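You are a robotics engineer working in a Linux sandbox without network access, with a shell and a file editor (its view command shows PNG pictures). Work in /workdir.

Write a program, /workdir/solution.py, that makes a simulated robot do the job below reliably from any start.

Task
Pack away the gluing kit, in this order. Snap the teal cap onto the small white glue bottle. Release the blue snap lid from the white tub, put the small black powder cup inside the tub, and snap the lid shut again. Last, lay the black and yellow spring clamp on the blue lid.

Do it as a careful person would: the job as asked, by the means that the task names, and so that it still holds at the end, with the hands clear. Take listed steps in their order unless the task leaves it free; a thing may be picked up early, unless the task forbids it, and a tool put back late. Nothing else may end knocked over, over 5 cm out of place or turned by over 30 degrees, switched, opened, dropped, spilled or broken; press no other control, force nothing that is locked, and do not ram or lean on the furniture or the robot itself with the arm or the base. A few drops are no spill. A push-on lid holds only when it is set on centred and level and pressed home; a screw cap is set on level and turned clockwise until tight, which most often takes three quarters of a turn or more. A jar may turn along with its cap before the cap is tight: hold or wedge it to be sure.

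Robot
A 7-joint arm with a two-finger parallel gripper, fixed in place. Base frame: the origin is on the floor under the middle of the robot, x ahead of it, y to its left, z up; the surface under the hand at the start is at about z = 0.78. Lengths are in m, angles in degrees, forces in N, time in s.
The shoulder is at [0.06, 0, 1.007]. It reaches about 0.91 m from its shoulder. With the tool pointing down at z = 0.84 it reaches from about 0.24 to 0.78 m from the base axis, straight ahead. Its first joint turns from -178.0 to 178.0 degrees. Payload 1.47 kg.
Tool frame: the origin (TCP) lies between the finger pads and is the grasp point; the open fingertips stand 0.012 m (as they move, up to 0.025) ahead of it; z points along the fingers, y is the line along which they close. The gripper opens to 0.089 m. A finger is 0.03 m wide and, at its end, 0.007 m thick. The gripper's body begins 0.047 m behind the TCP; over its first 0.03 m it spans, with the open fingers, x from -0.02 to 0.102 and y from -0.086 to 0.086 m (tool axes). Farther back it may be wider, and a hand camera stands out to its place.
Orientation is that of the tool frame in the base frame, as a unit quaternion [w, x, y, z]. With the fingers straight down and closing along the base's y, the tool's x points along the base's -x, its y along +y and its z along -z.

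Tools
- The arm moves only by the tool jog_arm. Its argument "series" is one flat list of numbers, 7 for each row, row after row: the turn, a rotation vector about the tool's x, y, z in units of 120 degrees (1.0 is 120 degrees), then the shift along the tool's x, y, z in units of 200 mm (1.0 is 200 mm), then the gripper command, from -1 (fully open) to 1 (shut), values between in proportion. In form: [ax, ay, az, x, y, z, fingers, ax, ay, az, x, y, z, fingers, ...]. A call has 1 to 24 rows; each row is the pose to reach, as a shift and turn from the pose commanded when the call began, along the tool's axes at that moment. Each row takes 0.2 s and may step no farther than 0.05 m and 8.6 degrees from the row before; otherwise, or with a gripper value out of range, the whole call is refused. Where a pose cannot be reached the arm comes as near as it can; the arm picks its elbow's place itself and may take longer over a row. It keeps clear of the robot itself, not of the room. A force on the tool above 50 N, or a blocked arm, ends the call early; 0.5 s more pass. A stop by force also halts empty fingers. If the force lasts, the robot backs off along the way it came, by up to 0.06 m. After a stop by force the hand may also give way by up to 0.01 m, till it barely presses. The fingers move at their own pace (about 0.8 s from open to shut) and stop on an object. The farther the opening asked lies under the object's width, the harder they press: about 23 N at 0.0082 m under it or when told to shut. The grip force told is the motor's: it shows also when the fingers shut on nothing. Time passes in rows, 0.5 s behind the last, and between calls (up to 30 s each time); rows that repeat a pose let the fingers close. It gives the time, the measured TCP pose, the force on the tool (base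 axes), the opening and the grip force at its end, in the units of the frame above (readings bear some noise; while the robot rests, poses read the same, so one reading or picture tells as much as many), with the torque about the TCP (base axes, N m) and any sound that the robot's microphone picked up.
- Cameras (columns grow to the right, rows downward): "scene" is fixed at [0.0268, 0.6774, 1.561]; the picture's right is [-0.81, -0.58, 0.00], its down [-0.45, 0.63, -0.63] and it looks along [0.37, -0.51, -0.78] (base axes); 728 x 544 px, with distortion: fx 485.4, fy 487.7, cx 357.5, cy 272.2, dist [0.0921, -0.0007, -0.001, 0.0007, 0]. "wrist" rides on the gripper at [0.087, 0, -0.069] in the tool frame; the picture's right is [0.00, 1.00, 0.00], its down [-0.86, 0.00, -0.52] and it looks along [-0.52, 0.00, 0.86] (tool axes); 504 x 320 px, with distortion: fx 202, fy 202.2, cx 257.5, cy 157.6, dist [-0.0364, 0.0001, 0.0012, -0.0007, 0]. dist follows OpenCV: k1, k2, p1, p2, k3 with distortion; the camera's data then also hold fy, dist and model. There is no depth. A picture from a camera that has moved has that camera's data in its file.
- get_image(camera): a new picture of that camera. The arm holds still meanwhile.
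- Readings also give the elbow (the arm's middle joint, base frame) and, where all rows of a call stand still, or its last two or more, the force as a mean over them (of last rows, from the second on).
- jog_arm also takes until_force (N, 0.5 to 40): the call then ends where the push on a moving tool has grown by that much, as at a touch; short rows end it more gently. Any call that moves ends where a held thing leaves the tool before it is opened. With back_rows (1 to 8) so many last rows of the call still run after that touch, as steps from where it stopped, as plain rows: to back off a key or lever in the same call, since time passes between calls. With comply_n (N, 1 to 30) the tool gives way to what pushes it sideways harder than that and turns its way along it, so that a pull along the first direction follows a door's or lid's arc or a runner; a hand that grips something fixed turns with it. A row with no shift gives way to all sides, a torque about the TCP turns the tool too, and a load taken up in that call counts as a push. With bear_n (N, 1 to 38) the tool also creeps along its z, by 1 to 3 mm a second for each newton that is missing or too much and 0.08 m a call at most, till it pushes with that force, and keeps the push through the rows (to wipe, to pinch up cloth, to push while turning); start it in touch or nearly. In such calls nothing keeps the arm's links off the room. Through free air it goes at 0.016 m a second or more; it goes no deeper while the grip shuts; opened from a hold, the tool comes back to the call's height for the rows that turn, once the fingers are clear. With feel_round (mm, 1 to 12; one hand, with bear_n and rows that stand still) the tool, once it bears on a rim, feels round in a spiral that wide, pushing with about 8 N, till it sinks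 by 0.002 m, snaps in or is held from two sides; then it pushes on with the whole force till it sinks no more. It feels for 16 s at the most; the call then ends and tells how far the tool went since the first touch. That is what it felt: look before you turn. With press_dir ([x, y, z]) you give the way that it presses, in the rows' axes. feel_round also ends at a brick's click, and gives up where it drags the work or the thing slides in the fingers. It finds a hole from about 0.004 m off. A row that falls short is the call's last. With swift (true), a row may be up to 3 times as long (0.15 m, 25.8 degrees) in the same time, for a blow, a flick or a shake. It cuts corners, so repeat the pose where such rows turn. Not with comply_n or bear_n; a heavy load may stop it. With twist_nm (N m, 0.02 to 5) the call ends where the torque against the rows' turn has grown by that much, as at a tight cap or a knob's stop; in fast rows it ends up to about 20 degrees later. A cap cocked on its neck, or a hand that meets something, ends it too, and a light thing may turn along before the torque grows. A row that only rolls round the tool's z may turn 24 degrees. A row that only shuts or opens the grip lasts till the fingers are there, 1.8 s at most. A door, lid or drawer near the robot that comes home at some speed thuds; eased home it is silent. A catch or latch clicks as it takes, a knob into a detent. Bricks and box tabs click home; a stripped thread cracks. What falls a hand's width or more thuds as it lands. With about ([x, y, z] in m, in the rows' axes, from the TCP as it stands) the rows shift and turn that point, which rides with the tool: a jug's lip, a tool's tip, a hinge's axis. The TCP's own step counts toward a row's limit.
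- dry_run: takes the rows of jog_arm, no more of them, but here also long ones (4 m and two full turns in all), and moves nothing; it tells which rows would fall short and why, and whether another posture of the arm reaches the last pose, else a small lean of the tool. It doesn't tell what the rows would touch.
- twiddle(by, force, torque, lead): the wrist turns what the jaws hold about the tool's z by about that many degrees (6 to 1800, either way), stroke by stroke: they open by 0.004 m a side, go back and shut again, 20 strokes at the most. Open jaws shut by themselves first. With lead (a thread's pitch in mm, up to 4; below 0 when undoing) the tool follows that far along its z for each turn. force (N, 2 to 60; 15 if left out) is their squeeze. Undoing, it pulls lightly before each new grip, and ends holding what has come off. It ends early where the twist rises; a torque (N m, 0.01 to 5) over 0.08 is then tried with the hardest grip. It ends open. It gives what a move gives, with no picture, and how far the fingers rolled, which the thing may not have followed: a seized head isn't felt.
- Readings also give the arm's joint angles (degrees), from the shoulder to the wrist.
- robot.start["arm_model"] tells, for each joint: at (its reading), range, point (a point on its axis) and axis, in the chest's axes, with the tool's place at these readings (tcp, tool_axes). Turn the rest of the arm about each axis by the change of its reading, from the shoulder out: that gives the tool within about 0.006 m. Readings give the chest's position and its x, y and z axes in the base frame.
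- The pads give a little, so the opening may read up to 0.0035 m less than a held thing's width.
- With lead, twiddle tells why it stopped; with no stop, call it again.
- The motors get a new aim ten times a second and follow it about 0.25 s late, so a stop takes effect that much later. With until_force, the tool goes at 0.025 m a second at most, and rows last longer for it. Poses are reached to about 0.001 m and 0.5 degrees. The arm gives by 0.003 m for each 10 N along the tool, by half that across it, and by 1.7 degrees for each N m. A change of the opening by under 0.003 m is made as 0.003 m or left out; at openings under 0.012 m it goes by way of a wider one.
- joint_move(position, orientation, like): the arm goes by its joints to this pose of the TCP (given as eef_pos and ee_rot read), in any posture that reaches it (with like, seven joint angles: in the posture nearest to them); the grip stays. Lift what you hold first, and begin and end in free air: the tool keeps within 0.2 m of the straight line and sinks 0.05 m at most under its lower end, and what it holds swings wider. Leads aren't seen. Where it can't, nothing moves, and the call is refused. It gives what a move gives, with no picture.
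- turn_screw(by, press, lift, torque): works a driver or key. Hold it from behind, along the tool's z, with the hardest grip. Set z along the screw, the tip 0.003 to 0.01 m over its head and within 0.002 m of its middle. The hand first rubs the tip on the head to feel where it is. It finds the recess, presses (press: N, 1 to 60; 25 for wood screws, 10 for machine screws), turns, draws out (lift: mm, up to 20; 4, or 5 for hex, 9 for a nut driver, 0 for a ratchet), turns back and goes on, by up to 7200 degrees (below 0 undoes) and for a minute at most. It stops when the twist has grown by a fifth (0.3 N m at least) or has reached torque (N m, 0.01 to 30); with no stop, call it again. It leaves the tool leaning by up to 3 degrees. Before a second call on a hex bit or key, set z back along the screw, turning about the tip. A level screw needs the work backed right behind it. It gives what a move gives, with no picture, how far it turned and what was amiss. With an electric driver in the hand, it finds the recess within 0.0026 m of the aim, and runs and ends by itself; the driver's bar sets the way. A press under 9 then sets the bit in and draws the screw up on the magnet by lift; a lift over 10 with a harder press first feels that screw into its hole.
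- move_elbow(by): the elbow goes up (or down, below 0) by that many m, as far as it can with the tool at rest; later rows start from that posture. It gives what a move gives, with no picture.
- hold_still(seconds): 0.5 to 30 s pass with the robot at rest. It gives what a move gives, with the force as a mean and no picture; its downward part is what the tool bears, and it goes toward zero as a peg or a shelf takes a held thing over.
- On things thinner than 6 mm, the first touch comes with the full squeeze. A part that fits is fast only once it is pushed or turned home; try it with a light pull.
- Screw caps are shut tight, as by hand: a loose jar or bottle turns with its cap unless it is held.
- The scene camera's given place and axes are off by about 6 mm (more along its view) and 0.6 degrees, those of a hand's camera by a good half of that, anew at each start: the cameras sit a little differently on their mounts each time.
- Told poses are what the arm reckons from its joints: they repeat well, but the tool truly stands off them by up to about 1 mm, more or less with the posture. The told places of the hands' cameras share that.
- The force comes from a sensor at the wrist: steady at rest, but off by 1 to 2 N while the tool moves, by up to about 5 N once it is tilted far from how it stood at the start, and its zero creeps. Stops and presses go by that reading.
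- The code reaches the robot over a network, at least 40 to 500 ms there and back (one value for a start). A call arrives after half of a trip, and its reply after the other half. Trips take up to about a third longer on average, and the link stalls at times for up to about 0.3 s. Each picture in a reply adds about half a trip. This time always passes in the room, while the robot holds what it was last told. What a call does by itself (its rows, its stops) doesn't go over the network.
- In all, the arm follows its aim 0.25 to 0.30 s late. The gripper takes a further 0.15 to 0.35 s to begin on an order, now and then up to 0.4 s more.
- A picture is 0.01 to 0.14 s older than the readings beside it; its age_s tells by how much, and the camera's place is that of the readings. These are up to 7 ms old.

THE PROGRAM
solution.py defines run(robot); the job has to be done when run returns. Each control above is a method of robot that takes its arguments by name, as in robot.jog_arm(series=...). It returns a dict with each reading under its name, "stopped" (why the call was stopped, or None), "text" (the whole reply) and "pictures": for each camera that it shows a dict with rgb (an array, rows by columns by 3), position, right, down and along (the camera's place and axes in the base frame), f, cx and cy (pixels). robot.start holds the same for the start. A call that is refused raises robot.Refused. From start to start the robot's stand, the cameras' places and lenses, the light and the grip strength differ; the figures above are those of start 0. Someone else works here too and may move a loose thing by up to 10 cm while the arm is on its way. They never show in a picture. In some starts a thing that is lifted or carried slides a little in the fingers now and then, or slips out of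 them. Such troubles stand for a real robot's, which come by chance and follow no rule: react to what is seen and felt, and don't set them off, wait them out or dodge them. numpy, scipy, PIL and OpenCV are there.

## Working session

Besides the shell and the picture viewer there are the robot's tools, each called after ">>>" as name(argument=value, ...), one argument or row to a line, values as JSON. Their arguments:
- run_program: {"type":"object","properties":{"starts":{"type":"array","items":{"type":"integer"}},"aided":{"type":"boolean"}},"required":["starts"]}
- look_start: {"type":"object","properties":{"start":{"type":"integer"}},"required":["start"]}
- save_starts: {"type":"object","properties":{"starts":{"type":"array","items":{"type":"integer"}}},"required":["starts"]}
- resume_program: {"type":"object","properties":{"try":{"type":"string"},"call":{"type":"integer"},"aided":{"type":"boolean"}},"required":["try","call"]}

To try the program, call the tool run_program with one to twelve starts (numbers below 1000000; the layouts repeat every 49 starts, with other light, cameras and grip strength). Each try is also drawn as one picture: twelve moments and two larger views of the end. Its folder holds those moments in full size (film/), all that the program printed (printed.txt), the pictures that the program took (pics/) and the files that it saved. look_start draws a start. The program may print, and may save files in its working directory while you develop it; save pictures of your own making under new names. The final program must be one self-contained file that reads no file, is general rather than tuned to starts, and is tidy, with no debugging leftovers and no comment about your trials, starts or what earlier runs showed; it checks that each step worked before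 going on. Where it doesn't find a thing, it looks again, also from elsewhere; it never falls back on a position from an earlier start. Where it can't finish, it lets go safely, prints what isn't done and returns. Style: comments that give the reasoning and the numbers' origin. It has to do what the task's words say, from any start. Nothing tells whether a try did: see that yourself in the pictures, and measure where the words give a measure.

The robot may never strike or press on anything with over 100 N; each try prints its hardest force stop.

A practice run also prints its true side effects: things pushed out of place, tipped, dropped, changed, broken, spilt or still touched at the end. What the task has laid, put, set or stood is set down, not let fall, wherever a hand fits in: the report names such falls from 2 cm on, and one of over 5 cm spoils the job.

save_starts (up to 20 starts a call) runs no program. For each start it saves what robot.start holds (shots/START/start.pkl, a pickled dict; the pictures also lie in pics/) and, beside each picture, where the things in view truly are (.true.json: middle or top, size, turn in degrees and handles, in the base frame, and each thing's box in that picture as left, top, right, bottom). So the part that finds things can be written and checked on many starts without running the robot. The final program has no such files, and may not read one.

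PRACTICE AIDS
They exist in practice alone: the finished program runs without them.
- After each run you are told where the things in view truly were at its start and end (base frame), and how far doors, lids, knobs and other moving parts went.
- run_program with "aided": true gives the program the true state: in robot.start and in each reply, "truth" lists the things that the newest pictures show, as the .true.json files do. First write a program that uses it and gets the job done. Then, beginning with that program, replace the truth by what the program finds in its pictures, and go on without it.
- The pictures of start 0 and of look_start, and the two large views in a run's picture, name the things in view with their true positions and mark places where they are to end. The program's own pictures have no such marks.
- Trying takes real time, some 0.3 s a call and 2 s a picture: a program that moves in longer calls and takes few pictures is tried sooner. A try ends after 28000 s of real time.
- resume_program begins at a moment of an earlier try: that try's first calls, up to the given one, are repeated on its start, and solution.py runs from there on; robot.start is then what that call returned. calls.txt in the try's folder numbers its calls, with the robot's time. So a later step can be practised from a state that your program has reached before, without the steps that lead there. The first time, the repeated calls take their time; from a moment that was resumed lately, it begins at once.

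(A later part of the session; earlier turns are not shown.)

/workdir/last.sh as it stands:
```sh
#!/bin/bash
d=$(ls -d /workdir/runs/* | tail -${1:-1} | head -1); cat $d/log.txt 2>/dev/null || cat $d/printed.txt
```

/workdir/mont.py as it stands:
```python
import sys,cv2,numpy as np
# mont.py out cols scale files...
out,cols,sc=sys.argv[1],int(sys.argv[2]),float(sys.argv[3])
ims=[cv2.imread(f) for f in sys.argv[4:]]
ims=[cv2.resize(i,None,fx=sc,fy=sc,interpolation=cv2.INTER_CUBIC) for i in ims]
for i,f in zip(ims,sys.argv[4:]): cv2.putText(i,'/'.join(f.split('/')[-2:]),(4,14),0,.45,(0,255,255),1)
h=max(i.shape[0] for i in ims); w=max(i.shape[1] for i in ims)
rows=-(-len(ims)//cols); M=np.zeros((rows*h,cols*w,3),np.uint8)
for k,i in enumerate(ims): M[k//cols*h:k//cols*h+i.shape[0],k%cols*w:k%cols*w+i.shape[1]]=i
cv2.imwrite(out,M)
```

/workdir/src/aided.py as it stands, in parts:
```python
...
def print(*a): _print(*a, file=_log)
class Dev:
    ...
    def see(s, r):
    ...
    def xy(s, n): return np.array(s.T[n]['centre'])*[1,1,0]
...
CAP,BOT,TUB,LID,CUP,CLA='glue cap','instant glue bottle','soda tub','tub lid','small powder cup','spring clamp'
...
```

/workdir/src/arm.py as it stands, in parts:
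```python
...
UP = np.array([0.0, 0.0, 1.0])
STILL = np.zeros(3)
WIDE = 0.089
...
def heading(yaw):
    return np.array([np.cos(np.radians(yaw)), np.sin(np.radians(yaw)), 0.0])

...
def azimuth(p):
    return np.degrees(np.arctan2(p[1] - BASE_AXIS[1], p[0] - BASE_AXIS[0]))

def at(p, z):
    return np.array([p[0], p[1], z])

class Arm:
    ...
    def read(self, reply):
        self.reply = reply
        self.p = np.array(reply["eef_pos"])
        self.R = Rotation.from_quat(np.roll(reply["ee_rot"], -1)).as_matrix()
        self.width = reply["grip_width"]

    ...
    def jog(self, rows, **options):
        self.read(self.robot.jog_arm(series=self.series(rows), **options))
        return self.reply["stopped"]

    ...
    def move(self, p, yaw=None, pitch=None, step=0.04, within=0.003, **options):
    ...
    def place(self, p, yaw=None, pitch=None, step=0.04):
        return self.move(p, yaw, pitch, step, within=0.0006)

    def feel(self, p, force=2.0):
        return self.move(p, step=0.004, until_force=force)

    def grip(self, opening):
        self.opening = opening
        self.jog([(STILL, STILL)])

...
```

```bash
cd /workdir && f(){ sed 's/ T \[[^]]*\]//; s/ F \[[^]]*\]//' | cut -c1-175; }; echo 11; grep -B3 -A2 "left the tool;" runs/029_start11/log.txt | grep -v ^SOUND | f; echo 13;  grep -B2 -A2 "^SOUND.*left the tool" runs/029_start13/log.txt | f; echo 15; grep -B3 -A1 "^SOUND.*left the tool" runs/029_start15/log.txt | f; echo 16; grep -E "^(at lid|lid grip)" runs/029_start16/log.txt | f; echo 9; grep -E "^(spread|cup|over)" runs/029_start9/log.txt | f
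```

```text
11
at lid t 217.6 p [0.5818, 0.1115, 0.7961] w 0.0887 0.0 | lid [0.553, 0.105, 0.785] t0 tub [0.438, 0.156, 0.815] t0 
lid grip t 221.1 p [0.5815, 0.1116, 0.796] w 0.0865 19.2 | lid [0.553, 0.106, 0.785] t0 tub [0.438, 0.156, 0.815] t0 
TRIES 1
lid up t 222.9 p [0.5814, 0.1111, 0.8783] w 0.0828 0.1 | lid [0.557, 0.105, 0.785] t0 tub [0.438, 0.156, 0.815] t0 ['stopped in row 5: the held thing left the tool; the comman
lid down t 232.1 p [0.4625, 0.1622, 0.8496] w 0.0828 0.1 | lid [0.557, 0.105, 0.785] t0 tub [0.438, 0.156, 0.815] t0 
lid on t 237.1 p [0.5278, 0.0981, 0.9053] w 0.0887 0.1 | lid [0.557, 0.105, 0.785] t0 tub [0.438, 0.156, 0.815] t0 
--
retouch t 267.1 p [0.5572, 0.1052, 0.8699] w 0.0 16.5 | lid [0.556, 0.105, 0.785] t0 tub [0.438, 0.156, 0.815] t0 
clamp yaw -45.0
clamp grip t 285.9 p [0.2865, 0.3981, 0.8057] w 0.0585 20.5 | amp [0.287, 0.429, 0.793] t1 lid [0.556, 0.105, 0.785] t0 
clamp up t 287.7 p [0.2865, 0.3984, 0.8978] w 0.032 2.3 | amp [0.297, 0.43, 0.792] t2 lid [0.556, 0.105, 0.785] t0 ['stopped in row 5: the held thing left the tool; the comman
laid t 297.9 p [0.5705, 0.0905, 0.8698] w 0.0 16.6 | amp [0.297, 0.43, 0.792] t2 lid [0.556, 0.105, 0.785] t0 
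end t 302.8 p [0.5985, 0.0632, 0.9795] w 0.0752 0.0 | amp [0.297, 0.43, 0.792] t2 lid [0.556, 0.105, 0.785] t0 
13
lid touch t 39.5 p [0.4032, 0.2625, 0.8774] w 0.0 21.9 | lid [0.404, 0.262, 0.848] t0 ['stopped in row 7: the force on the tool changed by as much a']
cap grip t 56.1 p [0.5732, 0.0637, 0.8178] w 0.0136 27.8 | cap [0.573, 0.064, 0.794] t1 tle [0.643, 0.135, 0.823] t0 
SOUND 58.0 ['stopped in row 5: the held thing left the tool; the commanded pose is now the measured one']
cap up t 58.0 p [0.5734, 0.0644, 0.916] w 0.0 22.7 | cap [0.573, 0.064, 0.794] t0 tle [0.643, 0.135, 0.823] t0 ['stopped in row 5: the held thing left the tool; the commande']
over t 71.4 p [0.6427, 0.1353, 0.9117] w 0.0 22.6 | cap [0.573, 0.064, 0.794] t0 tle [0.643, 0.135, 0.823] t0 
--
lid grip t 226.3 p [0.5465, 0.2233, 0.7962] w 0.0868 18.6 | lid [0.521, 0.21, 0.785] t0 tub [0.405, 0.261, 0.815] t0 
TRIES 1
SOUND 228.0 ['stopped in row 5: the held thing left the tool; the commanded pose is now the measured one']
lid up t 228.0 p [0.5463, 0.2226, 0.8735] w 0.0828 0.1 | lid [0.518, 0.208, 0.785] t0 tub [0.405, 0.261, 0.815] t0 ['stopped in row 5: the held thing left the tool; the comman
lid down t 238.6 p [0.4332, 0.2754, 0.8502] w 0.0828 0.0 | lid [0.518, 0.208, 0.785] t0 tub [0.405, 0.261, 0.815] t0 
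15
at lid t 236.4 p [0.6148, 0.221, 0.7963] w 0.0889 0.1 | lid [0.588, 0.21, 0.785] t0 tub [0.475, 0.263, 0.815] t0 
lid grip t 239.7 p [0.6143, 0.2215, 0.7966] w 0.0868 18.3 | lid [0.588, 0.21, 0.785] t0 tub [0.475, 0.263, 0.815] t0 
TRIES 1
SOUND 241.6 ['stopped in row 5: the held thing left the tool; the commanded pose is now the measured one']
lid up t 241.6 p [0.6137, 0.2212, 0.8857] w 0.0832 0.0 | lid [0.567, 0.196, 0.785] t0 tub [0.475, 0.263, 0.815] t0 ['stopped in row 5: the held thing left the tool; the comman
16
at lid t 123.7 p [0.4637, 0.1741, 0.8549] w 0.0884 0.1 | tub [0.44, 0.158, 0.815] t0 lid [0.44, 0.158, 0.849] t0 
lid grip t 126.2 p [0.4638, 0.1741, 0.8551] w 0.0835 2.1 | tub [0.437, 0.157, 0.815] t0 lid [0.436, 0.156, 0.849] t0 
at lid t 133.4 p [0.461, 0.1711, 0.8555] w 0.0887 0.0 | tub [0.437, 0.157, 0.815] t0 lid [0.436, 0.156, 0.849] t0 
lid grip t 136.8 p [0.4609, 0.1711, 0.8557] w 0.0841 2.9 | tub [0.434, 0.154, 0.815] t0 lid [0.434, 0.154, 0.849] t0 
at lid t 145.1 p [0.4589, 0.1692, 0.8553] w 0.0887 0.0 | tub [0.434, 0.154, 0.815] t0 lid [0.434, 0.154, 0.849] t0 
lid grip t 147.1 p [0.4588, 0.1692, 0.8557] w 0.0871 2.0 | tub [0.432, 0.152, 0.815] t0 lid [0.432, 0.152, 0.849] t0 ['stopped in row 3: the held thing left the tool; the comm
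at lid t 156.0 p [0.4562, 0.168, 0.8559] w 0.0887 0.1 | tub [0.432, 0.152, 0.815] t0 lid [0.432, 0.152, 0.849] t0 
lid grip t 159.1 p [0.4563, 0.168, 0.8559] w 0.0832 0.1 | tub [0.423, 0.147, 0.815] t0 lid [0.423, 0.147, 0.849] t0 
at lid t 168.4 p [0.4482, 0.1621, 0.8553] w 0.0887 0.0 | tub [0.423, 0.147, 0.815] t0 lid [0.423, 0.147, 0.849] t0 
lid grip t 171.1 p [0.4483, 0.1622, 0.8556] w 0.086 18.2 | tub [0.424, 0.146, 0.815] t0 lid [0.424, 0.146, 0.85] t1 
at lid t 222.4 p [0.5785, 0.1204, 0.7967] w 0.0887 0.0 | lid [0.554, 0.105, 0.785] t0 tub [0.423, 0.146, 0.815] t0 
lid grip t 224.8 p [0.5785, 0.1204, 0.797] w 0.0864 18.3 | lid [0.554, 0.104, 0.785] t0 tub [0.423, 0.146, 0.815] t0 
9
over t 69.4 p [0.6787, 0.0992, 0.9117] w 0.0128 24.7 | cap [0.679, 0.099, 0.887] t0 tle [0.679, 0.099, 0.823] t0 
spread t 171.9 p [0.5443, 0.3327, 0.8249] w 0.0352 0.1 | cup [0.544, 0.333, 0.796] t0 tub [0.439, 0.229, 0.815] t0 
cup up t 173.8 p [0.5441, 0.333, 0.9076] w 0.0355 0.0 | cup [0.544, 0.333, 0.879] t0 tub [0.439, 0.229, 0.815] t0 
over t 179.6 p [0.4397, 0.2292, 0.905] w 0.0355 0.1 | cup [0.439, 0.229, 0.877] t0 tub [0.439, 0.229, 0.815] t0 
cup down t 182.4 p [0.4392, 0.2283, 0.8725] w 0.0355 0.0 | cup [0.439, 0.228, 0.844] t1 tub [0.439, 0.229, 0.815] t0 ['stopped in row 10: the force on the tool changed by as m
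cup in t 186.0 p [0.4243, 0.2867, 0.9149] w 0.0224 0.1 | cup [0.434, 0.233, 0.806] t2 tub [0.435, 0.233, 0.815] t0 
```

```bash
cd /workdir && grep -E "^(over|cup)" runs/029_start9/log.txt | cut -c1-200 | tail -4; grep -E "^cup down" runs/02[89]_*/log.txt | cut -c1-150; grep -n -E " (11[0-9]|12[0-3])\.[0-9] s" runs/029_start16/calls.txt; python mont.py /tmp/m1.png 3 1 runs/029_start9/v2[6-9]*.png runs/029_start13/v12*.png runs/029_start15/v32*.png
```

```text
cup up t 173.8 p [0.5441, 0.333, 0.9076] F [-0.2, -0.3, -0.6] T [0.04, -0.02, 0.0] w 0.0355 0.0 | cup [0.544, 0.333, 0.879] t0 tub [0.439, 0.229, 0.815] t0 
over t 179.6 p [0.4397, 0.2292, 0.905] F [0.0, -0.1, -0.3] T [-0.01, 0.01, 0.01] w 0.0355 0.1 | cup [0.439, 0.229, 0.877] t0 tub [0.439, 0.229, 0.815] t0 
cup down t 182.4 p [0.4392, 0.2283, 0.8725] F [0.1, -0.3, -0.5] T [0.05, 0.02, 0.01] w 0.0355 0.0 | cup [0.439, 0.228, 0.844] t1 tub [0.439, 0.229, 0.815] t0 ['stopped in row 10: the force on the tool
cup in t 186.0 p [0.4243, 0.2867, 0.9149] F [0.4, 0.1, 0.5] T [-0.01, 0.06, 0.01] w 0.0224 0.1 | cup [0.434, 0.233, 0.806] t2 tub [0.435, 0.233, 0.815] t0 
runs/028_start2/log.txt:cup down t 167.3 p [0.4049, 0.1929, 0.8321] F [0.4, -0.2, 0.3] T [0.03, 0.08, 0.0] w 0.0356 0.1 | cup [0.405, 0.193, 0.806] t1
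runs/028_start6/log.txt:cup down t 185.2 p [0.4378, 0.1572, 0.8328] F [0.6, -0.3, 0.1] T [0.05, 0.08, 0.01] w 0.0356 0.1 | cup [0.438, 0.157, 0.806] t
runs/028_start7/log.txt:cup down t 191.6 p [0.403, 0.1911, 0.8335] F [0.0, -0.1, 0.7] T [0.06, 0.01, 0.0] w 0.0353 0.0 | cup [0.402, 0.191, 0.806] t1 
runs/028_start8/log.txt:cup down t 229.8 p [0.404, 0.2631, 0.8322] F [0.2, -0.1, 0.5] T [0.04, 0.05, 0.0] w 0.0356 0.1 | cup [0.404, 0.262, 0.806] t1 
runs/029_start10/log.txt:cup down t 173.1 p [0.474, 0.2644, 0.8322] F [0.0, -0.1, 0.1] T [0.01, -0.01, 0.0] w 0.0357 0.0 | cup [0.474, 0.265, 0.806] t
runs/029_start11/log.txt:cup down t 198.9 p [0.4378, 0.1563, 0.8339] F [-0.6, 0.0, -0.4] T [0.02, -0.1, 0.0] w 0.0352 0.1 | cup [0.438, 0.157, 0.807] 
runs/029_start13/log.txt:cup down t 205.6 p [0.4047, 0.2611, 0.8334] F [-0.2, -0.3, 0.2] T [0.07, -0.05, 0.0] w 0.0352 0.0 | cup [0.404, 0.261, 0.806]
runs/029_start15/log.txt:cup down t 216.8 p [0.4752, 0.2631, 0.8327] F [-0.2, 0.3, 0.2] T [-0.04, -0.06, 0.01] w 0.0356 0.0 | cup [0.475, 0.262, 0.806
runs/029_start16/log.txt:cup down t 206.4 p [0.4236, 0.1458, 0.832] F [0.2, -0.1, 0.3] T [0.03, 0.04, 0.02] w 0.0356 0.0 | cup [0.423, 0.146, 0.806] t
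runs/029_start17/log.txt:cup down t 183.3 p [0.4023, 0.1927, 0.8312] F [0.1, -0.5, 0.4] T [0.07, 0.0, -0.01] w 0.0356 0.1 | cup [0.402, 0.192, 0.806] 
runs/029_start18/log.txt:cup down t 166.0 p [0.4044, 0.2646, 0.8326] F [-0.5, 0.3, -0.2] T [-0.03, -0.08, 0.0] w 0.0353 0.0 | cup [0.405, 0.264, 0.806
runs/029_start9/log.txt:cup down t 182.4 p [0.4392, 0.2283, 0.8725] F [0.1, -0.3, -0.5] T [0.05, 0.02, 0.01] w 0.0355 0.0 | cup [0.439, 0.228, 0.844] 
81:81 110.1 s jog_arm
82:82 110.2 s get_image
83:83 111.4 s jog_arm
84:84 113.8 s jog_arm
85:85 113.9 s get_image
86:86 116.2 s jog_arm
87:87 117.3 s jog_arm
88:88 117.3 s get_image
89:89 118.4 s jog_arm
90:90 119.5 s jog_arm
91:91 120.5 s jog_arm
92:92 122.3 s jog_arm
93:93 123.7 s jog_arm
```

View /tmp/m1.png

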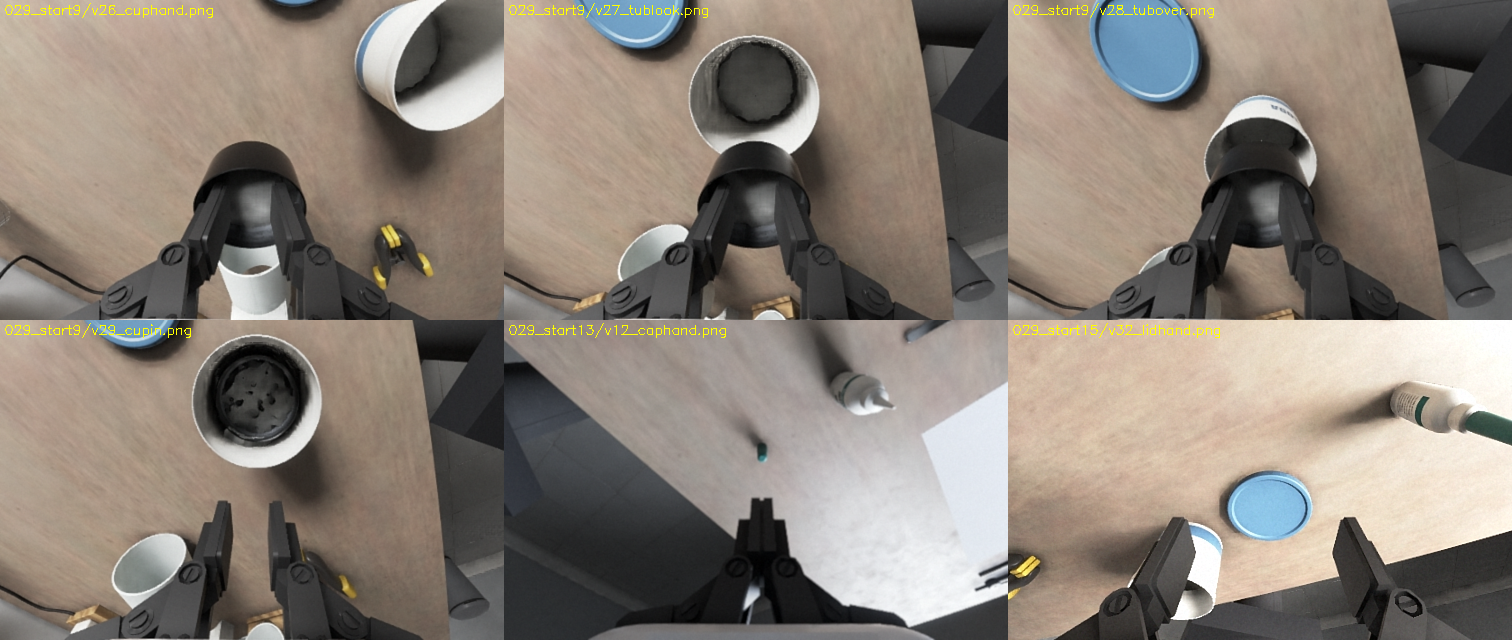

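```bash
cd /workdir && cat src/arm.py > solution.py; sed '/^def run/,$d' src/aided.py >> solution.py; cat >> solution.py <<'E'
def run(robot):
    d = Dev(robot); a = d.arm; Z = .78; d.watch = (TUB, LID)
    y0 = np.degrees(np.arctan2(-a.R[1,0], -a.R[0,0])); az = azimuth(a.p); a.yaw = az + (y0 - az) % 360; y0 = a.yaw
    print('y0', y0, az)
    for k in range(26):
        y = y0 + (k * 2.0) * (1 if y0 - az < 180 else -1); g = -heading(y); z = Z + .075
        a.move(at(d.xy(LID), z + .03) + g * .043, y); d.see(robot.get_image(camera='wrist')); c = d.xy(LID)
        a.place(at(c, z) + g * .043); a.feel(at(c, z) + g * .029, 3); rel = a.p - c
        a.grip(.083); a.jog([(STILL, STILL)] * 3); w, f = a.width, a.reply['grasp_force']
        a.grip(WIDE); a.move(a.p + g * .012); a.move(a.p + UP * .03); d.see(robot.get_image(camera='wrist'))
        print('yaw %.0f lidyaw %s along %.4f across %.4f w %.4f f %.1f moved %.4f %s' % (y, d.T[LID]['yaw'], rel @ g, rel @ heading(y + 90), w, f, (d.xy(LID) - c) @ g, 'OK' if f > 8 else 'FAIL'))
E
```

```text
(no output)
```

>>> resume_program(
  try="029_start16",
  call=88,
  aided=true,
)

```text
start 16: the program ran to its end; ended at 384 s after 289 calls; force stops 0; side effects: none; picture: runs/030_start16/film.png
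truly, at the start (base frame, m): instant glue bottle middle [0.679, 0.029, 0.823], turned -45.0 degrees; soda tub middle [0.438, 0.156, 0.815], turned -45.0 degrees; small powder cup middle [0.544, 0.262, 0.796], turned -45.0 degrees; spring clamp middle [0.285, 0.425, 0.792], turned -45.0 degrees; tub lid middle [0.438, 0.156, 0.848], turned -45.0 degrees; glue cap middle [0.608, -0.042, 0.794], turned -45.0 degrees
truly, at the end (base frame, m): instant glue bottle middle [0.679, 0.029, 0.823], turned -45.0 degrees; soda tub middle [0.359, 0.133, 0.815], turned -71.0 degrees; small powder cup middle [0.544, 0.262, 0.796], turned -45.0 degrees; spring clamp middle [0.285, 0.425, 0.792], turned -45.0 degrees; tub lid middle [0.359, 0.133, 0.849], turned -72.0 degrees; glue cap middle [0.679, 0.029, 0.86], turned -44.0 degrees; pipe lamp body middle [0.494, 0.437, 0.836], turned -69.0 degrees; teaspoon middle [0.774, 0.117, 0.787], turned 37.0 degrees
```

```bash
cd /workdir && ./last.sh | grep -v SOUND
```

```text
y0 212.4104014695153 23.443740083508786
yaw 212 lidyaw -47.0 along 0.0284 across 0.0001 w 0.0832 f 0.0 moved -0.0086 FAIL
yaw 210 lidyaw -47.0 along 0.0297 across 0.0009 w 0.0857 f 18.0 moved -0.0005 OK
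yaw 208 lidyaw -50.0 along 0.0285 across 0.0009 w 0.0828 f 0.0 moved -0.0077 FAIL
yaw 206 lidyaw -50.0 along 0.0288 across -0.0003 w 0.0860 f 18.1 moved 0.0000 OK
yaw 204 lidyaw -54.0 along 0.0290 across 0.0002 w 0.0835 f 1.8 moved -0.0036 FAIL
yaw 202 lidyaw -56.0 along 0.0287 across -0.0001 w 0.0832 f 2.4 moved -0.0045 FAIL
yaw 200 lidyaw -60.0 along 0.0291 across -0.0005 w 0.0828 f 0.1 moved -0.0114 FAIL
yaw 198 lidyaw -60.0 along 0.0294 across -0.0002 w 0.0828 f 0.1 moved -0.0076 FAIL
yaw 196 lidyaw -63.0 along 0.0286 across -0.0013 w 0.0828 f 0.0 moved -0.0082 FAIL
yaw 194 lidyaw -63.0 along 0.0292 across -0.0001 w 0.0864 f 18.2 moved 0.0000 OK
yaw 192 lidyaw -66.0 along 0.0292 across 0.0004 w 0.0832 f 0.1 moved -0.0104 FAIL
yaw 190 lidyaw -66.0 along 0.0288 across -0.0001 w 0.0857 f 17.5 moved -0.0010 OK
yaw 188 lidyaw -70.0 along 0.0289 across 0.0000 w 0.0832 f 0.1 moved -0.0112 FAIL
yaw 186 lidyaw -70.0 along 0.0290 across -0.0001 w 0.0868 f 18.3 moved 0.0000 OK
yaw 184 lidyaw -70.0 along 0.0291 across -0.0007 w 0.0860 f 17.3 moved 0.0000 OK
yaw 182 lidyaw -71.0 along 0.0300 across -0.0000 w 0.0860 f 17.9 moved 0.0000 OK
yaw 180 lidyaw -70.0 along 0.0291 across -0.0001 w 0.0864 f 18.2 moved 0.0000 OK
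yaw 178 lidyaw -70.0 along 0.0290 across 0.0001 w 0.0868 f 17.4 moved 0.0000 OK
yaw 176 lidyaw -70.0 along 0.0293 across -0.0005 w 0.0864 f 17.8 moved 0.0000 OK
yaw 174 lidyaw -70.0 along 0.0288 across 0.0006 w 0.0868 f 17.9 moved 0.0001 OK
yaw 172 lidyaw -65.0 along 0.0295 across -0.0004 w 0.0841 f 1.6 moved -0.0021 FAIL
yaw 170 lidyaw -66.0 along 0.0292 across -0.0008 w 0.0841 f 2.5 moved -0.0031 FAIL
yaw 168 lidyaw -69.0 along 0.0292 across 0.0003 w 0.0828 f 0.4 moved -0.0039 FAIL
yaw 166 lidyaw -68.0 along 0.0293 across 0.0002 w 0.0857 f 17.8 moved -0.0010 OK
yaw 164 lidyaw -72.0 along 0.0284 across -0.0005 w 0.0841 f 2.8 moved -0.0032 FAIL
yaw 162 lidyaw -72.0 along 0.0291 across -0.0002 w 0.0864 f 18.3 moved 0.0000 OK
```

```bash
cd /workdir && ls src runs | tail -22 && cat > data.py <<'E'
import json,glob,cv2,numpy as np
RUNS=sorted(glob.glob('/workdir/runs/025_*')+glob.glob('/workdir/runs/028_*')+glob.glob('/workdir/runs/029_*'))
CAP,BOT,TUB,LID,CUP,CLA='glue cap','instant glue bottle','soda tub','tub lid','small powder cup','spring clamp'
def load(run,tags=None):
    out=[]
    for v in json.load(open(run+'/views.json')):
        if v['tag']=='scene' or (tags and v['tag'] not in tags): continue
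        pic=dict(v['cam']); pic['rgb']=cv2.imread(run+'/'+v['name']+'.png')[...,::-1].copy()
        v['pic']=pic; v['p']=np.array(v['p']); v['R']=np.array(v['R']); v['run']=run.split('/')[-1]; out.append(v)
    return out
def mont(ims,cols,path,sc=1):
    ims=[cv2.resize(i,None,fx=sc,fy=sc,interpolation=cv2.INTER_CUBIC) if sc!=1 else i for i in ims]
    h=max(i.shape[0] for i in ims); w=max(i.shape[1] for i in ims)
    M=np.zeros((-(-len(ims)//cols)*h,cols*w,3),np.uint8)
    for k,i in enumerate(ims): M[k//cols*h:k//cols*h+i.shape[0],k%cols*w:k%cols*w+i.shape[1]]=i if i.ndim==3 else i[...,None]
    cv2.imwrite(path,M[...,::-1])
E
python - <<'E'
from data import *
ims=[]
for r in RUNS:
    v=load(r,['survey'])[1]; im=v['pic']['rgb'].copy(); cv2.putText(im,v['run'],(4,14),0,.5,(255,255,0),1); ims.append(im)
mont(ims,5,'/tmp/m1.png',.78)
E
```

```text
025_start4
025_start5
025_start6
026_start6
027_start6
028_start2
028_start6
028_start7
028_start8
029_start10
029_start11
029_start13
029_start15
029_start16
029_start17
029_start18
029_start9
030_start16

src:
aided.py
arm.py
```

View /tmp/m1.png

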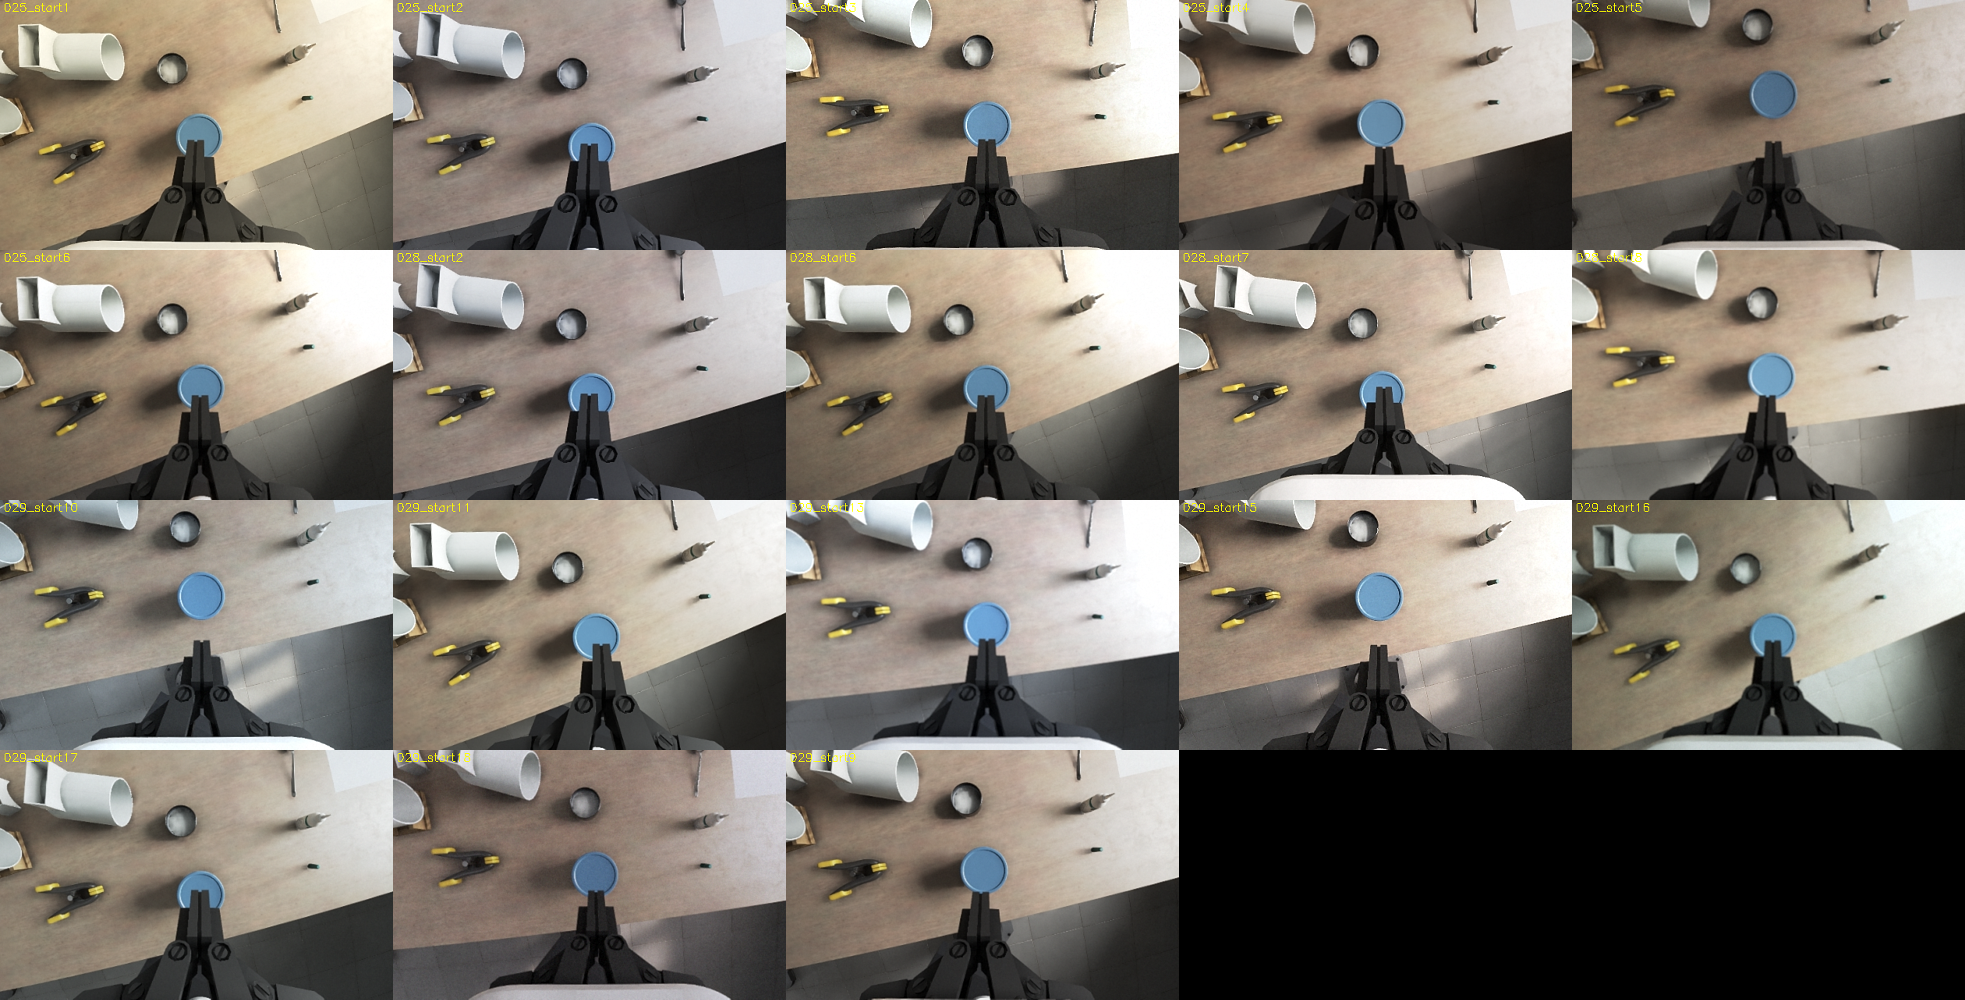

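```bash
cd /workdir && python - <<'E'
from data import *
import pickle
for r in RUNS[:18:2]:
    v=load(r,['survey'])[0]; c=v['pic']; R=v['R']
    print(v['run'], np.round(R.T@(np.array(c['position'])-v['p']),4), np.round(R.T@c['along'],3), np.round(R.T@c['right'],3), c['f'],c['fy'],c['cx'],c['cy'],c['dist'])
s=pickle.load(open('shots/1/start.pkl','rb')); print(s['pictures']['scene'].keys(), s['pictures']['scene']['dist'])
for t in json.load(open('shots/8/pics/000_scene.true.json'))['things'] if isinstance(json.load(open('shots/8/pics/000_scene.true.json')),dict) else json.load(open('shots/8/pics/000_scene.true.json')):
    if t['name'] in (CAP,BOT,TUB,LID,CUP,CLA): print(t)
V={v['tag']:v for v in load(RUNS[0])}
def crop(tag,x,y,w,h,s): return cv2.resize(V[tag]['pic']['rgb'][y:y+h,x:x+w],None,fx=s,fy=s,interpolation=cv2.INTER_CUBIC)
mont([crop('caplow',320,15,160,100,5),crop('caplow',215,130,80,62,8),crop('lidside',180,65,160,140,4),crop('popside',170,20,220,160,3.5)],2,'/tmp/m1.png')
E
```

```text
025_start1 [ 0.0868 -0.0005 -0.0688] [-0.519  0.     0.854] [-0.001  1.    -0.001] 202.0 202.2 257.5 157.6 [-0.0364, 0.0001, 0.0012, -0.0007, 0.0]
025_start3 [ 0.0863 -0.0003 -0.0692] [-0.517 -0.002  0.856] [0.001 1.    0.003] 202.0 202.2 257.5 157.6 [-0.0364, 0.0001, 0.0012, -0.0007, 0.0]
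025_start5 [ 0.0869  0.0005 -0.0691] [-0.517 -0.001  0.856] [-0.001  1.     0.   ] 202.0 202.2 257.5 157.6 [-0.0364, 0.0001, 0.0012, -0.0007, 0.0]
028_start2 [ 0.0859 -0.0001 -0.0693] [-0.517  0.     0.856] [0.002 1.    0.001] 202.0 202.2 257.5 157.6 [-0.0364, 0.0001, 0.0012, -0.0007, 0.0]
028_start7 [ 0.0867 -0.0005 -0.0692] [-0.518  0.001  0.855] [ 0.001  1.    -0.001] 202.0 202.2 257.5 157.6 [-0.0364, 0.0001, 0.0012, -0.0007, 0.0]
029_start10 [ 0.0867 -0.0004 -0.0692] [-0.516  0.001  0.856] [ 0.001  1.    -0.001] 202.0 202.2 257.5 157.6 [-0.0364, 0.0001, 0.0012, -0.0007, 0.0]
029_start13 [ 0.0867 -0.0006 -0.0694] [-0.517  0.     0.856] [0.001 1.    0.   ] 202.0 202.2 257.5 157.6 [-0.0364, 0.0001, 0.0012, -0.0007, 0.0]
029_start16 [ 0.0861  0.0003 -0.0694] [-0.516 -0.003  0.856] [-0.001  1.     0.003] 202.0 202.2 257.5 157.6 [-0.0364, 0.0001, 0.0012, -0.0007, 0.0]
029_start18 [ 0.0866  0.0002 -0.0692] [-0.517 -0.001  0.856] [-0.001  1.     0.   ] 202.0 202.2 257.5 157.6 [-0.0364, 0.0001, 0.0012, -0.0007, 0.0]
dict_keys(['position', 'right', 'down', 'along', 'f', 'cx', 'cy', 'fy', 'dist', 'model', 'age_s', 'rgb']) [ 0.0921 -0.0007 -0.001   0.0007  0.    ]
{'name': 'instant glue bottle', 'centre': [0.643, 0.134, 0.823], 'size': [0.028, 0.028, 0.086], 'yaw': -45.0, 'tilt': 0, 'foot_top_z': [0.78, 0.866], 'box': [251, 174, 267, 211]}
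{'name': 'soda tub', 'centre': [0.403, 0.262, 0.815], 'size': [0.084, 0.084, 0.069], 'yaw': -45.0, 'tilt': 0, 'foot_top_z': [0.78, 0.849], 'box': [275, 268, 319, 301]}
{'name': 'small powder cup', 'centre': [0.509, 0.368, 0.796], 'size': [0.064, 0.064, 0.033], 'yaw': -45.0, 'tilt': 0, 'foot_top_z': [0.78, 0.813], 'box': [197, 269, 235, 305]}
{'name': 'spring clamp', 'centre': [0.25, 0.531, 0.792], 'size': [0.152, 0.043, 0.023], 'yaw': -45.0, 'tilt': 2, 'foot_top_z': [0.779, 0.806], 'handles': [[0.208, 0.541, 0.791]], 'box': [222, 382, 265, 490]}
{'name': 'tub lid', 'centre': [0.403, 0.262, 0.848], 'size': [0.092, 0.092, 0.01], 'yaw': -45.0, 'tilt': 0, 'foot_top_z': [0.843, 0.853], 'box': [270, 243, 321, 280]}
{'name': 'glue cap', 'centre': [0.573, 0.064, 0.794], 'size': [0.014, 0.014, 0.028], 'yaw': -45.0, 'tilt': 0, 'foot_top_z': [0.78, 0.808], 'box': [302, 193, 308, 206]}
```

View /tmp/m1.png

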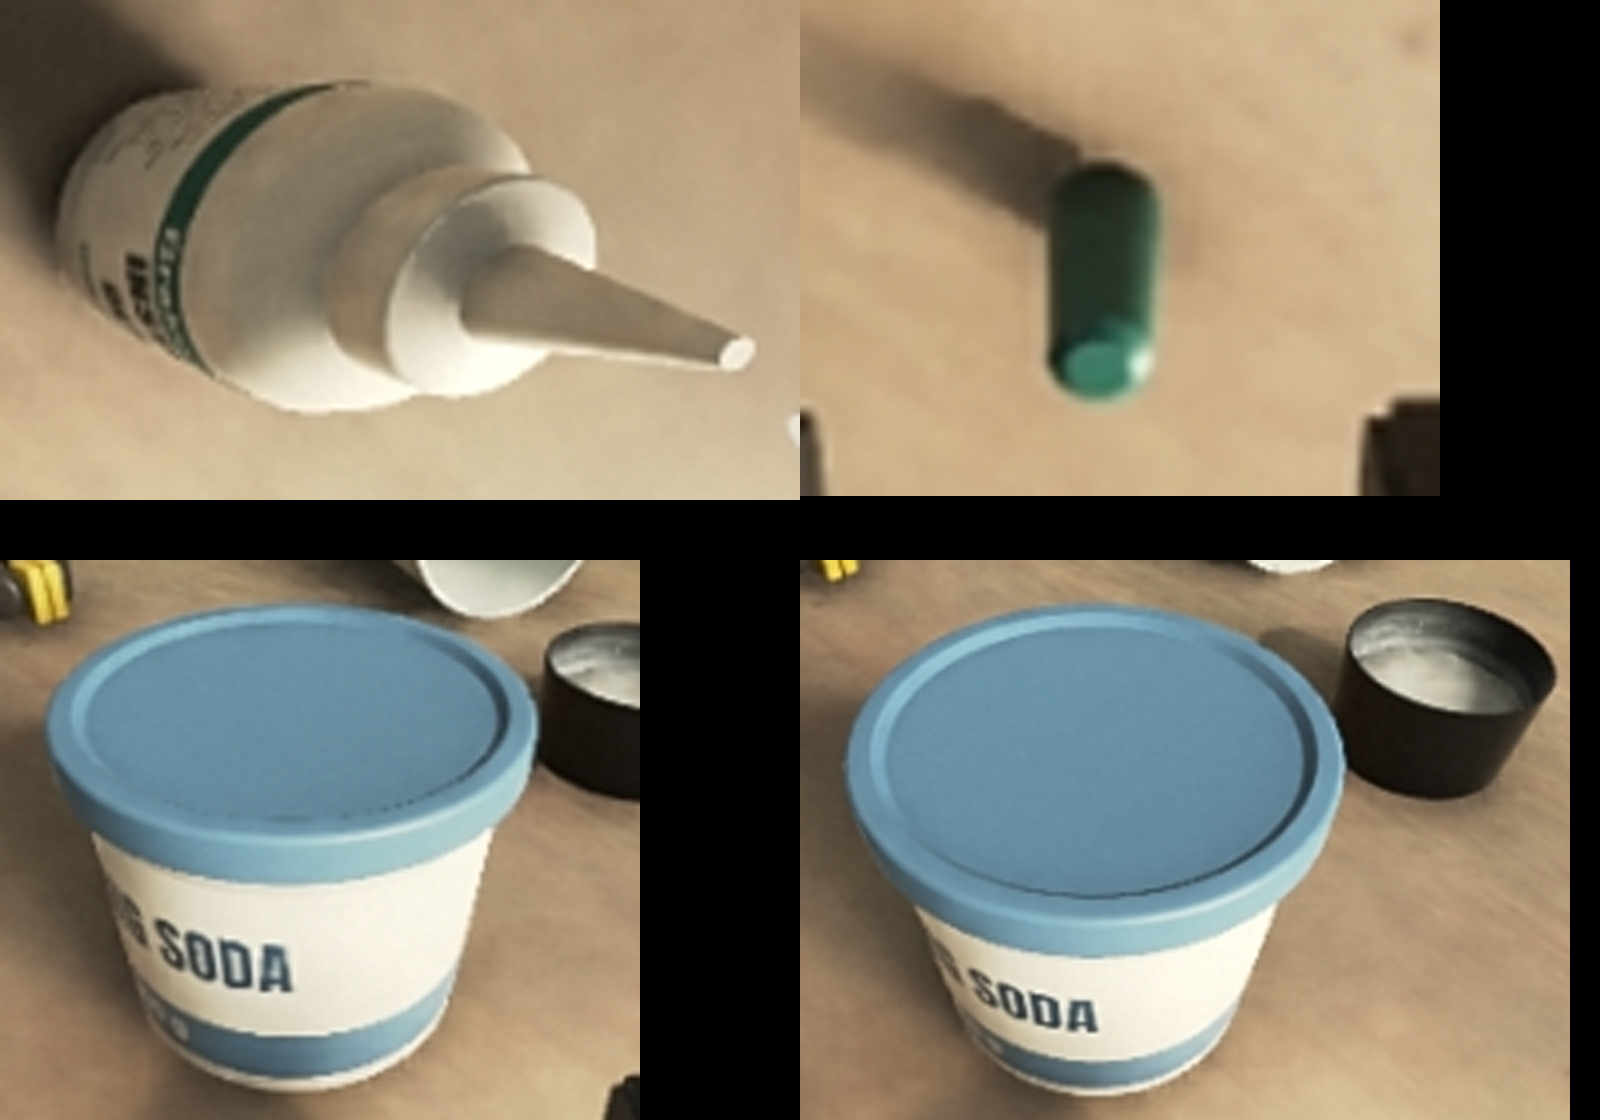

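```bash
cd /workdir && cat > src/see.py <<'E'

def turned(*profiles):
    angles = np.linspace(0, 2 * np.pi, 48, endpoint=False)
    return [np.array([(r * np.cos(a), r * np.sin(a), z) for r, z in profile for a in angles]) / 1000
            for profile in profiles]

def posed(points, pose):
    return Rotation.from_rotvec(pose[3:6]).apply(points) + pose[:3]

def upright(p):
    return np.array([*p, 0.0, 0.0, 0.0])

def sample(image, pixels):
    flat = pixels.reshape(-1, pixels.shape[-2], 2).astype(np.float32)
    values = cv2.remap(image, flat, None, cv2.INTER_LINEAR)
    return values.reshape(pixels.shape[:-1] + image.shape[2:])

class View:
    def __init__(self, picture, mount):
        self.mount = mount
        self.origin = np.array(picture["position"])
        self.axes = np.array([picture[name] for name in ("right", "down", "along")])
        self.focus = np.array([picture["f"], picture["fy"]])
        self.middle = np.array([picture["cx"], picture["cy"]])
        lens = np.array([[picture["f"], 0, picture["cx"]], [0, picture["fy"], picture["cy"]], [0, 0, 1]])
        self.rgb = cv2.GaussianBlur(cv2.undistort(picture["rgb"].astype(np.float32), lens, np.array(picture["dist"])), (0, 0), 0.6)
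        self.open = np.zeros(self.rgb.shape[:2], np.float32)
        self.open[3:-3, 3:-3] = 1

    def project(self, points):
        turn = Rotation.from_rotvec(self.mount[3:]).as_matrix() @ self.axes
        local = (points - self.origin) @ turn.T - self.mount[:3]
        return self.middle + self.focus * local[..., :2] / np.maximum(local[..., 2:], 0.005)

    def hide(self, points, margin=3):
        hull = cv2.convexHull(np.clip(self.project(points), -5000, 5000).astype(np.int32))
        cv2.fillConvexPoly(self.open, hull, 0)
        cv2.polylines(self.open, [hull], True, 0, 2 * margin)

    def outline(self, parts, pose, count=90):
        rims = []
        for part in parts:
            pixels = self.project(posed(part, pose))
            corners = cv2.convexHull(pixels.astype(np.float32), returnPoints=False)[:, 0]
            rims.append((part[corners], pixels[corners]))
        sides = [np.roll(pixels, -1, 0) - pixels for _, pixels in rims]
        lengths = [np.linalg.norm(side, axis=1) + 1e-9 for side in sides]
        normals = [side[:, ::-1] * [1, -1] / length[:, None] for side, length in zip(sides, lengths)]
        spacing = sum(length.sum() for length in lengths) / count
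        found = []
        for i, (points, pixels) in enumerate(rims):
            ends = np.cumsum(lengths[i])
            way = np.arange(0, ends[-1], spacing)
            k = np.searchsorted(ends, way)
            share = (1 - (ends[k] - way) / lengths[i][k])[:, None]
            spots = pixels[k] + sides[i][k] * share
            free = np.ones(len(k), bool)
            for j, (_, others) in enumerate(rims):
                if j != i:
                    free &= (spots @ normals[j].T - (others * normals[j]).sum(1)).max(1) > 0.5
            found.append(np.hstack([points[k] + (np.roll(points, -1, 0) - points)[k] * share, normals[i][k]])[free])
        found = np.vstack(found)
        return found[:, :3], found[:, 3:]

    def edges(self, parts, pose, reach):
        points, normals = self.outline(parts, pose)
        pixels = self.project(posed(points, pose))
        steps = np.arange(-reach - 1, reach + 1.1, 0.5)
        lines = pixels[:, None] + steps[:, None] * normals[:, None]
        colours = sample(self.rgb, lines)
        slope = np.linalg.norm(colours[:, 2:] - colours[:, :-2], axis=2)
        inner = slope[:, 1:-1]
        peaks = np.where((inner >= slope[:, :-2]) & (inner > slope[:, 2:]), inner, 0)
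        k = np.argmax(np.sqrt(peaks) * np.exp(-0.5 * (steps[2:-2] / reach) ** 2), axis=1)
        rows = np.arange(len(k))
        before, peak, after = slope[rows, k], slope[rows, k + 1], slope[rows, k + 2]
        offset = steps[k + 2] + 0.25 * (after - before) / np.maximum(2 * peak - before - after, 1e-3)
        seen = sample(self.open, lines).min(1) > 0.9
        good = seen & (peaks[rows, k] > 5)
        return points[good], normals[good], (pixels + offset[:, None] * normals)[good], seen.mean(), good.mean()

def refine(views, parts, pose, slack, mount_slack=np.zeros(6), reaches=(4, 3, 2)):
    mount = views[0].mount
    spread = np.array([*slack, *mount_slack])
    free = spread > 0
    prior = np.array([*pose, *mount])
    state = prior.copy()

    def misses(values):
        state[free] = prior[free] + values * spread[free]
        mount[:] = state[6:]
        return np.concatenate([((view.project(posed(points, state)) - pixels) * normals).sum(1)
                               for view, (points, normals, pixels, *_) in zip(views, matches)] + [values * 0.3])

    values = np.zeros(free.sum())
    for reach in reaches:
        matches = [view.edges(parts, state, reach) for view in views]
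        values = least_squares(misses, values, loss="cauchy", f_scale=reach / 4).x
        left = misses(values)[:-len(values)]
    return state[:6], left, matches

SHAPES = dict(
    lid=turned([(46, 0), (46, 8), (44.5, 10)]),
    cap=turned([(7, 0), (5.5, 26), (4, 28)]),
    bottle=turned([(13, 0), (14, 2), (14, 46), (8, 55)], [(8.5, 55), (8.5, 64), (4, 66)], [(4, 66), (1.5, 86)]),
    cup=turned([(31, 0), (32, 33)]),
    tub=turned([(38, 0), (42, 69)]))
E
cat > dev.py <<'E'
from data import *
exec(open('/workdir/src/arm.py').read()); exec(open('/workdir/src/see.py').read())
def T(v,n): return np.array(v['T'][n]['centre'])
def draw(view,parts,pose,s=4,pad=12,extra=None):
    pts,nor=view.outline(parts,pose); px=view.project(posed(pts,pose))
    lo=np.clip(px.min(0)-pad,0,[500,316]).astype(int); hi=np.clip(px.max(0)+pad,4,[504,320]).astype(int)
    im=np.clip(view.rgb,0,255).astype(np.uint8)[lo[1]:hi[1],lo[0]:hi[0]]
    if s<0: s=-s/max(im.shape[:2])
    im=cv2.resize(im,None,fx=s,fy=s,interpolation=cv2.INTER_CUBIC)
    for q in px: cv2.circle(im,tuple(((q-lo+.5)*s).astype(int)),1,(255,0,0),-1)
    if extra: cv2.putText(im,extra,(2,12),0,.4,(255,255,0),1)
    return im
E
cat > t_cal.py <<'E'
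from dev import *
import pickle
M={}
for r in RUNS:
    vs=load(r,['calib','lidhigh']); mount=np.zeros(6); views=[View(v['pic'],mount) for v in vs]
    lid=at(T(vs[0],LID),.843)
    pose,left,m=refine(views,SHAPES['lid'],upright(lid),[.01,.01,0,0,0,0],[.005]*3+[.007]*3,reaches=(16,10,6,4,3,2))
    print(vs[0]['run'],'lid err',np.round((pose[:2]-lid[:2])*1e3,1),'mount',np.round(mount[:3]*1e3,1),np.round(np.degrees(mount[3:]),2),'res med %.2f mean %.2f'%(np.median(abs(left)),np.median(left)),len(left))
    M[r]=mount.copy()
pickle.dump(M,open('mounts.pkl','wb'))
E
python t_cal.py
```

```text
025_start1 lid err [ 1.4 -1.2] mount [  2.2   7.6 -12.4] [-0.82  0.78 -4.5 ] res med 0.65 mean 0.07 399
025_start2 lid err [ 0.9 -0.9] mount [ 3.9  1.9 -9. ] [ 0.16  1.6  -5.05] res med 0.68 mean 0.02 399
025_start3 lid err [ 1.7 -0.7] mount [-3.5  5.  -8.8] [ 0.61  0.   -3.87] res med 0.59 mean 0.02 397
025_start4 lid err [-0.1 -1.2] mount [-1.2 -5.  -6.1] [ 1.18  0.88 -1.66] res med 0.70 mean 0.13 400
025_start5 lid err [ 1.5 -1.1] mount [ -2.3   8.  -11.6] [-1.34 -0.49 -1.36] res med 0.71 mean 0.05 403
025_start6 lid err [ 2.2 -1.4] mount [ -3.1   0.5 -12.7] [ 0.34 -0.18 -3.76] res med 0.53 mean 0.03 407
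028_start2 lid err [-0.2  0.2] mount [10.6  1.8 -6.3] [-0.39  2.91 -0.87] res med 0.60 mean 0.03 385
028_start6 lid err [ 2.3 -1.5] mount [ -3.3   0.6 -12.8] [ 0.32 -0.23 -3.83] res med 0.50 mean 0.07 406
028_start7 lid err [-0.1  1.9] mount [  0.3   1.3 -16.2] [1.73 0.34 3.35] res med 0.52 mean -0.02 412
028_start8 lid err [ 2.5 -0.6] mount [  1.6   0.9 -11.9] [ 0.06  0.82 -4.85] res med 0.70 mean 0.07 394
029_start10 lid err [ 1.6 -1.1] mount [ -2.2  10.5 -12.5] [-2.21 -0.06 -2.  ] res med 0.61 mean 0.04 409
029_start11 lid err [ 0.2 -1.3] mount [-3.8 -4.6 -9. ] [ 1.86  0.95 -1.39] res med 0.70 mean 0.10 402
029_start13 lid err [ 1.2 -0.1] mount [ -2.3   5.4 -13.1] [ 0.36  0.62 -3.76] res med 0.55 mean -0.01 394
029_start15 lid err [ 1.7 -0.5] mount [  0.6   0.4 -10.6] [-0.02  1.82 -5.79] res med 0.71 mean 0.12 408
029_start16 lid err [ 1.3 -0.8] mount [ -2.    9.  -15.4] [-1.93  0.62 -4.54] res med 0.60 mean 0.08 397
029_start17 lid err [0.8 0.2] mount [ 0.3 -4.  -6.2] [ 3.12  0.05 -0.65] res med 0.48 mean 0.03 391
029_start18 lid err [ 1.6 -0.8] mount [ -3.2   9.3 -15.4] [-1.71 -0.54 -0.58] res med 0.61 mean 0.00 404
029_start9 lid err [ 2.1 -0.2] mount [  1.6   4.  -10.8] [ 0.27  0.14 -3.71] res med 0.53 mean 0.07 399
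```

```bash
cd /workdir && cat > t2.py <<'E'
from dev import *
vs=load(RUNS[0],['calib','lidhigh','lidside']); mount=np.zeros(6); views=[View(v['pic'],mount) for v in vs]
lid=at(T(vs[0],LID),.843)
mont([draw(w,SHAPES['lid'],upright(at(T(v,LID),.843)),-480,20) for v,w in zip(vs,views)],3,'/tmp/m1.png')
E
python t2.py
```

```text
(no output)
```

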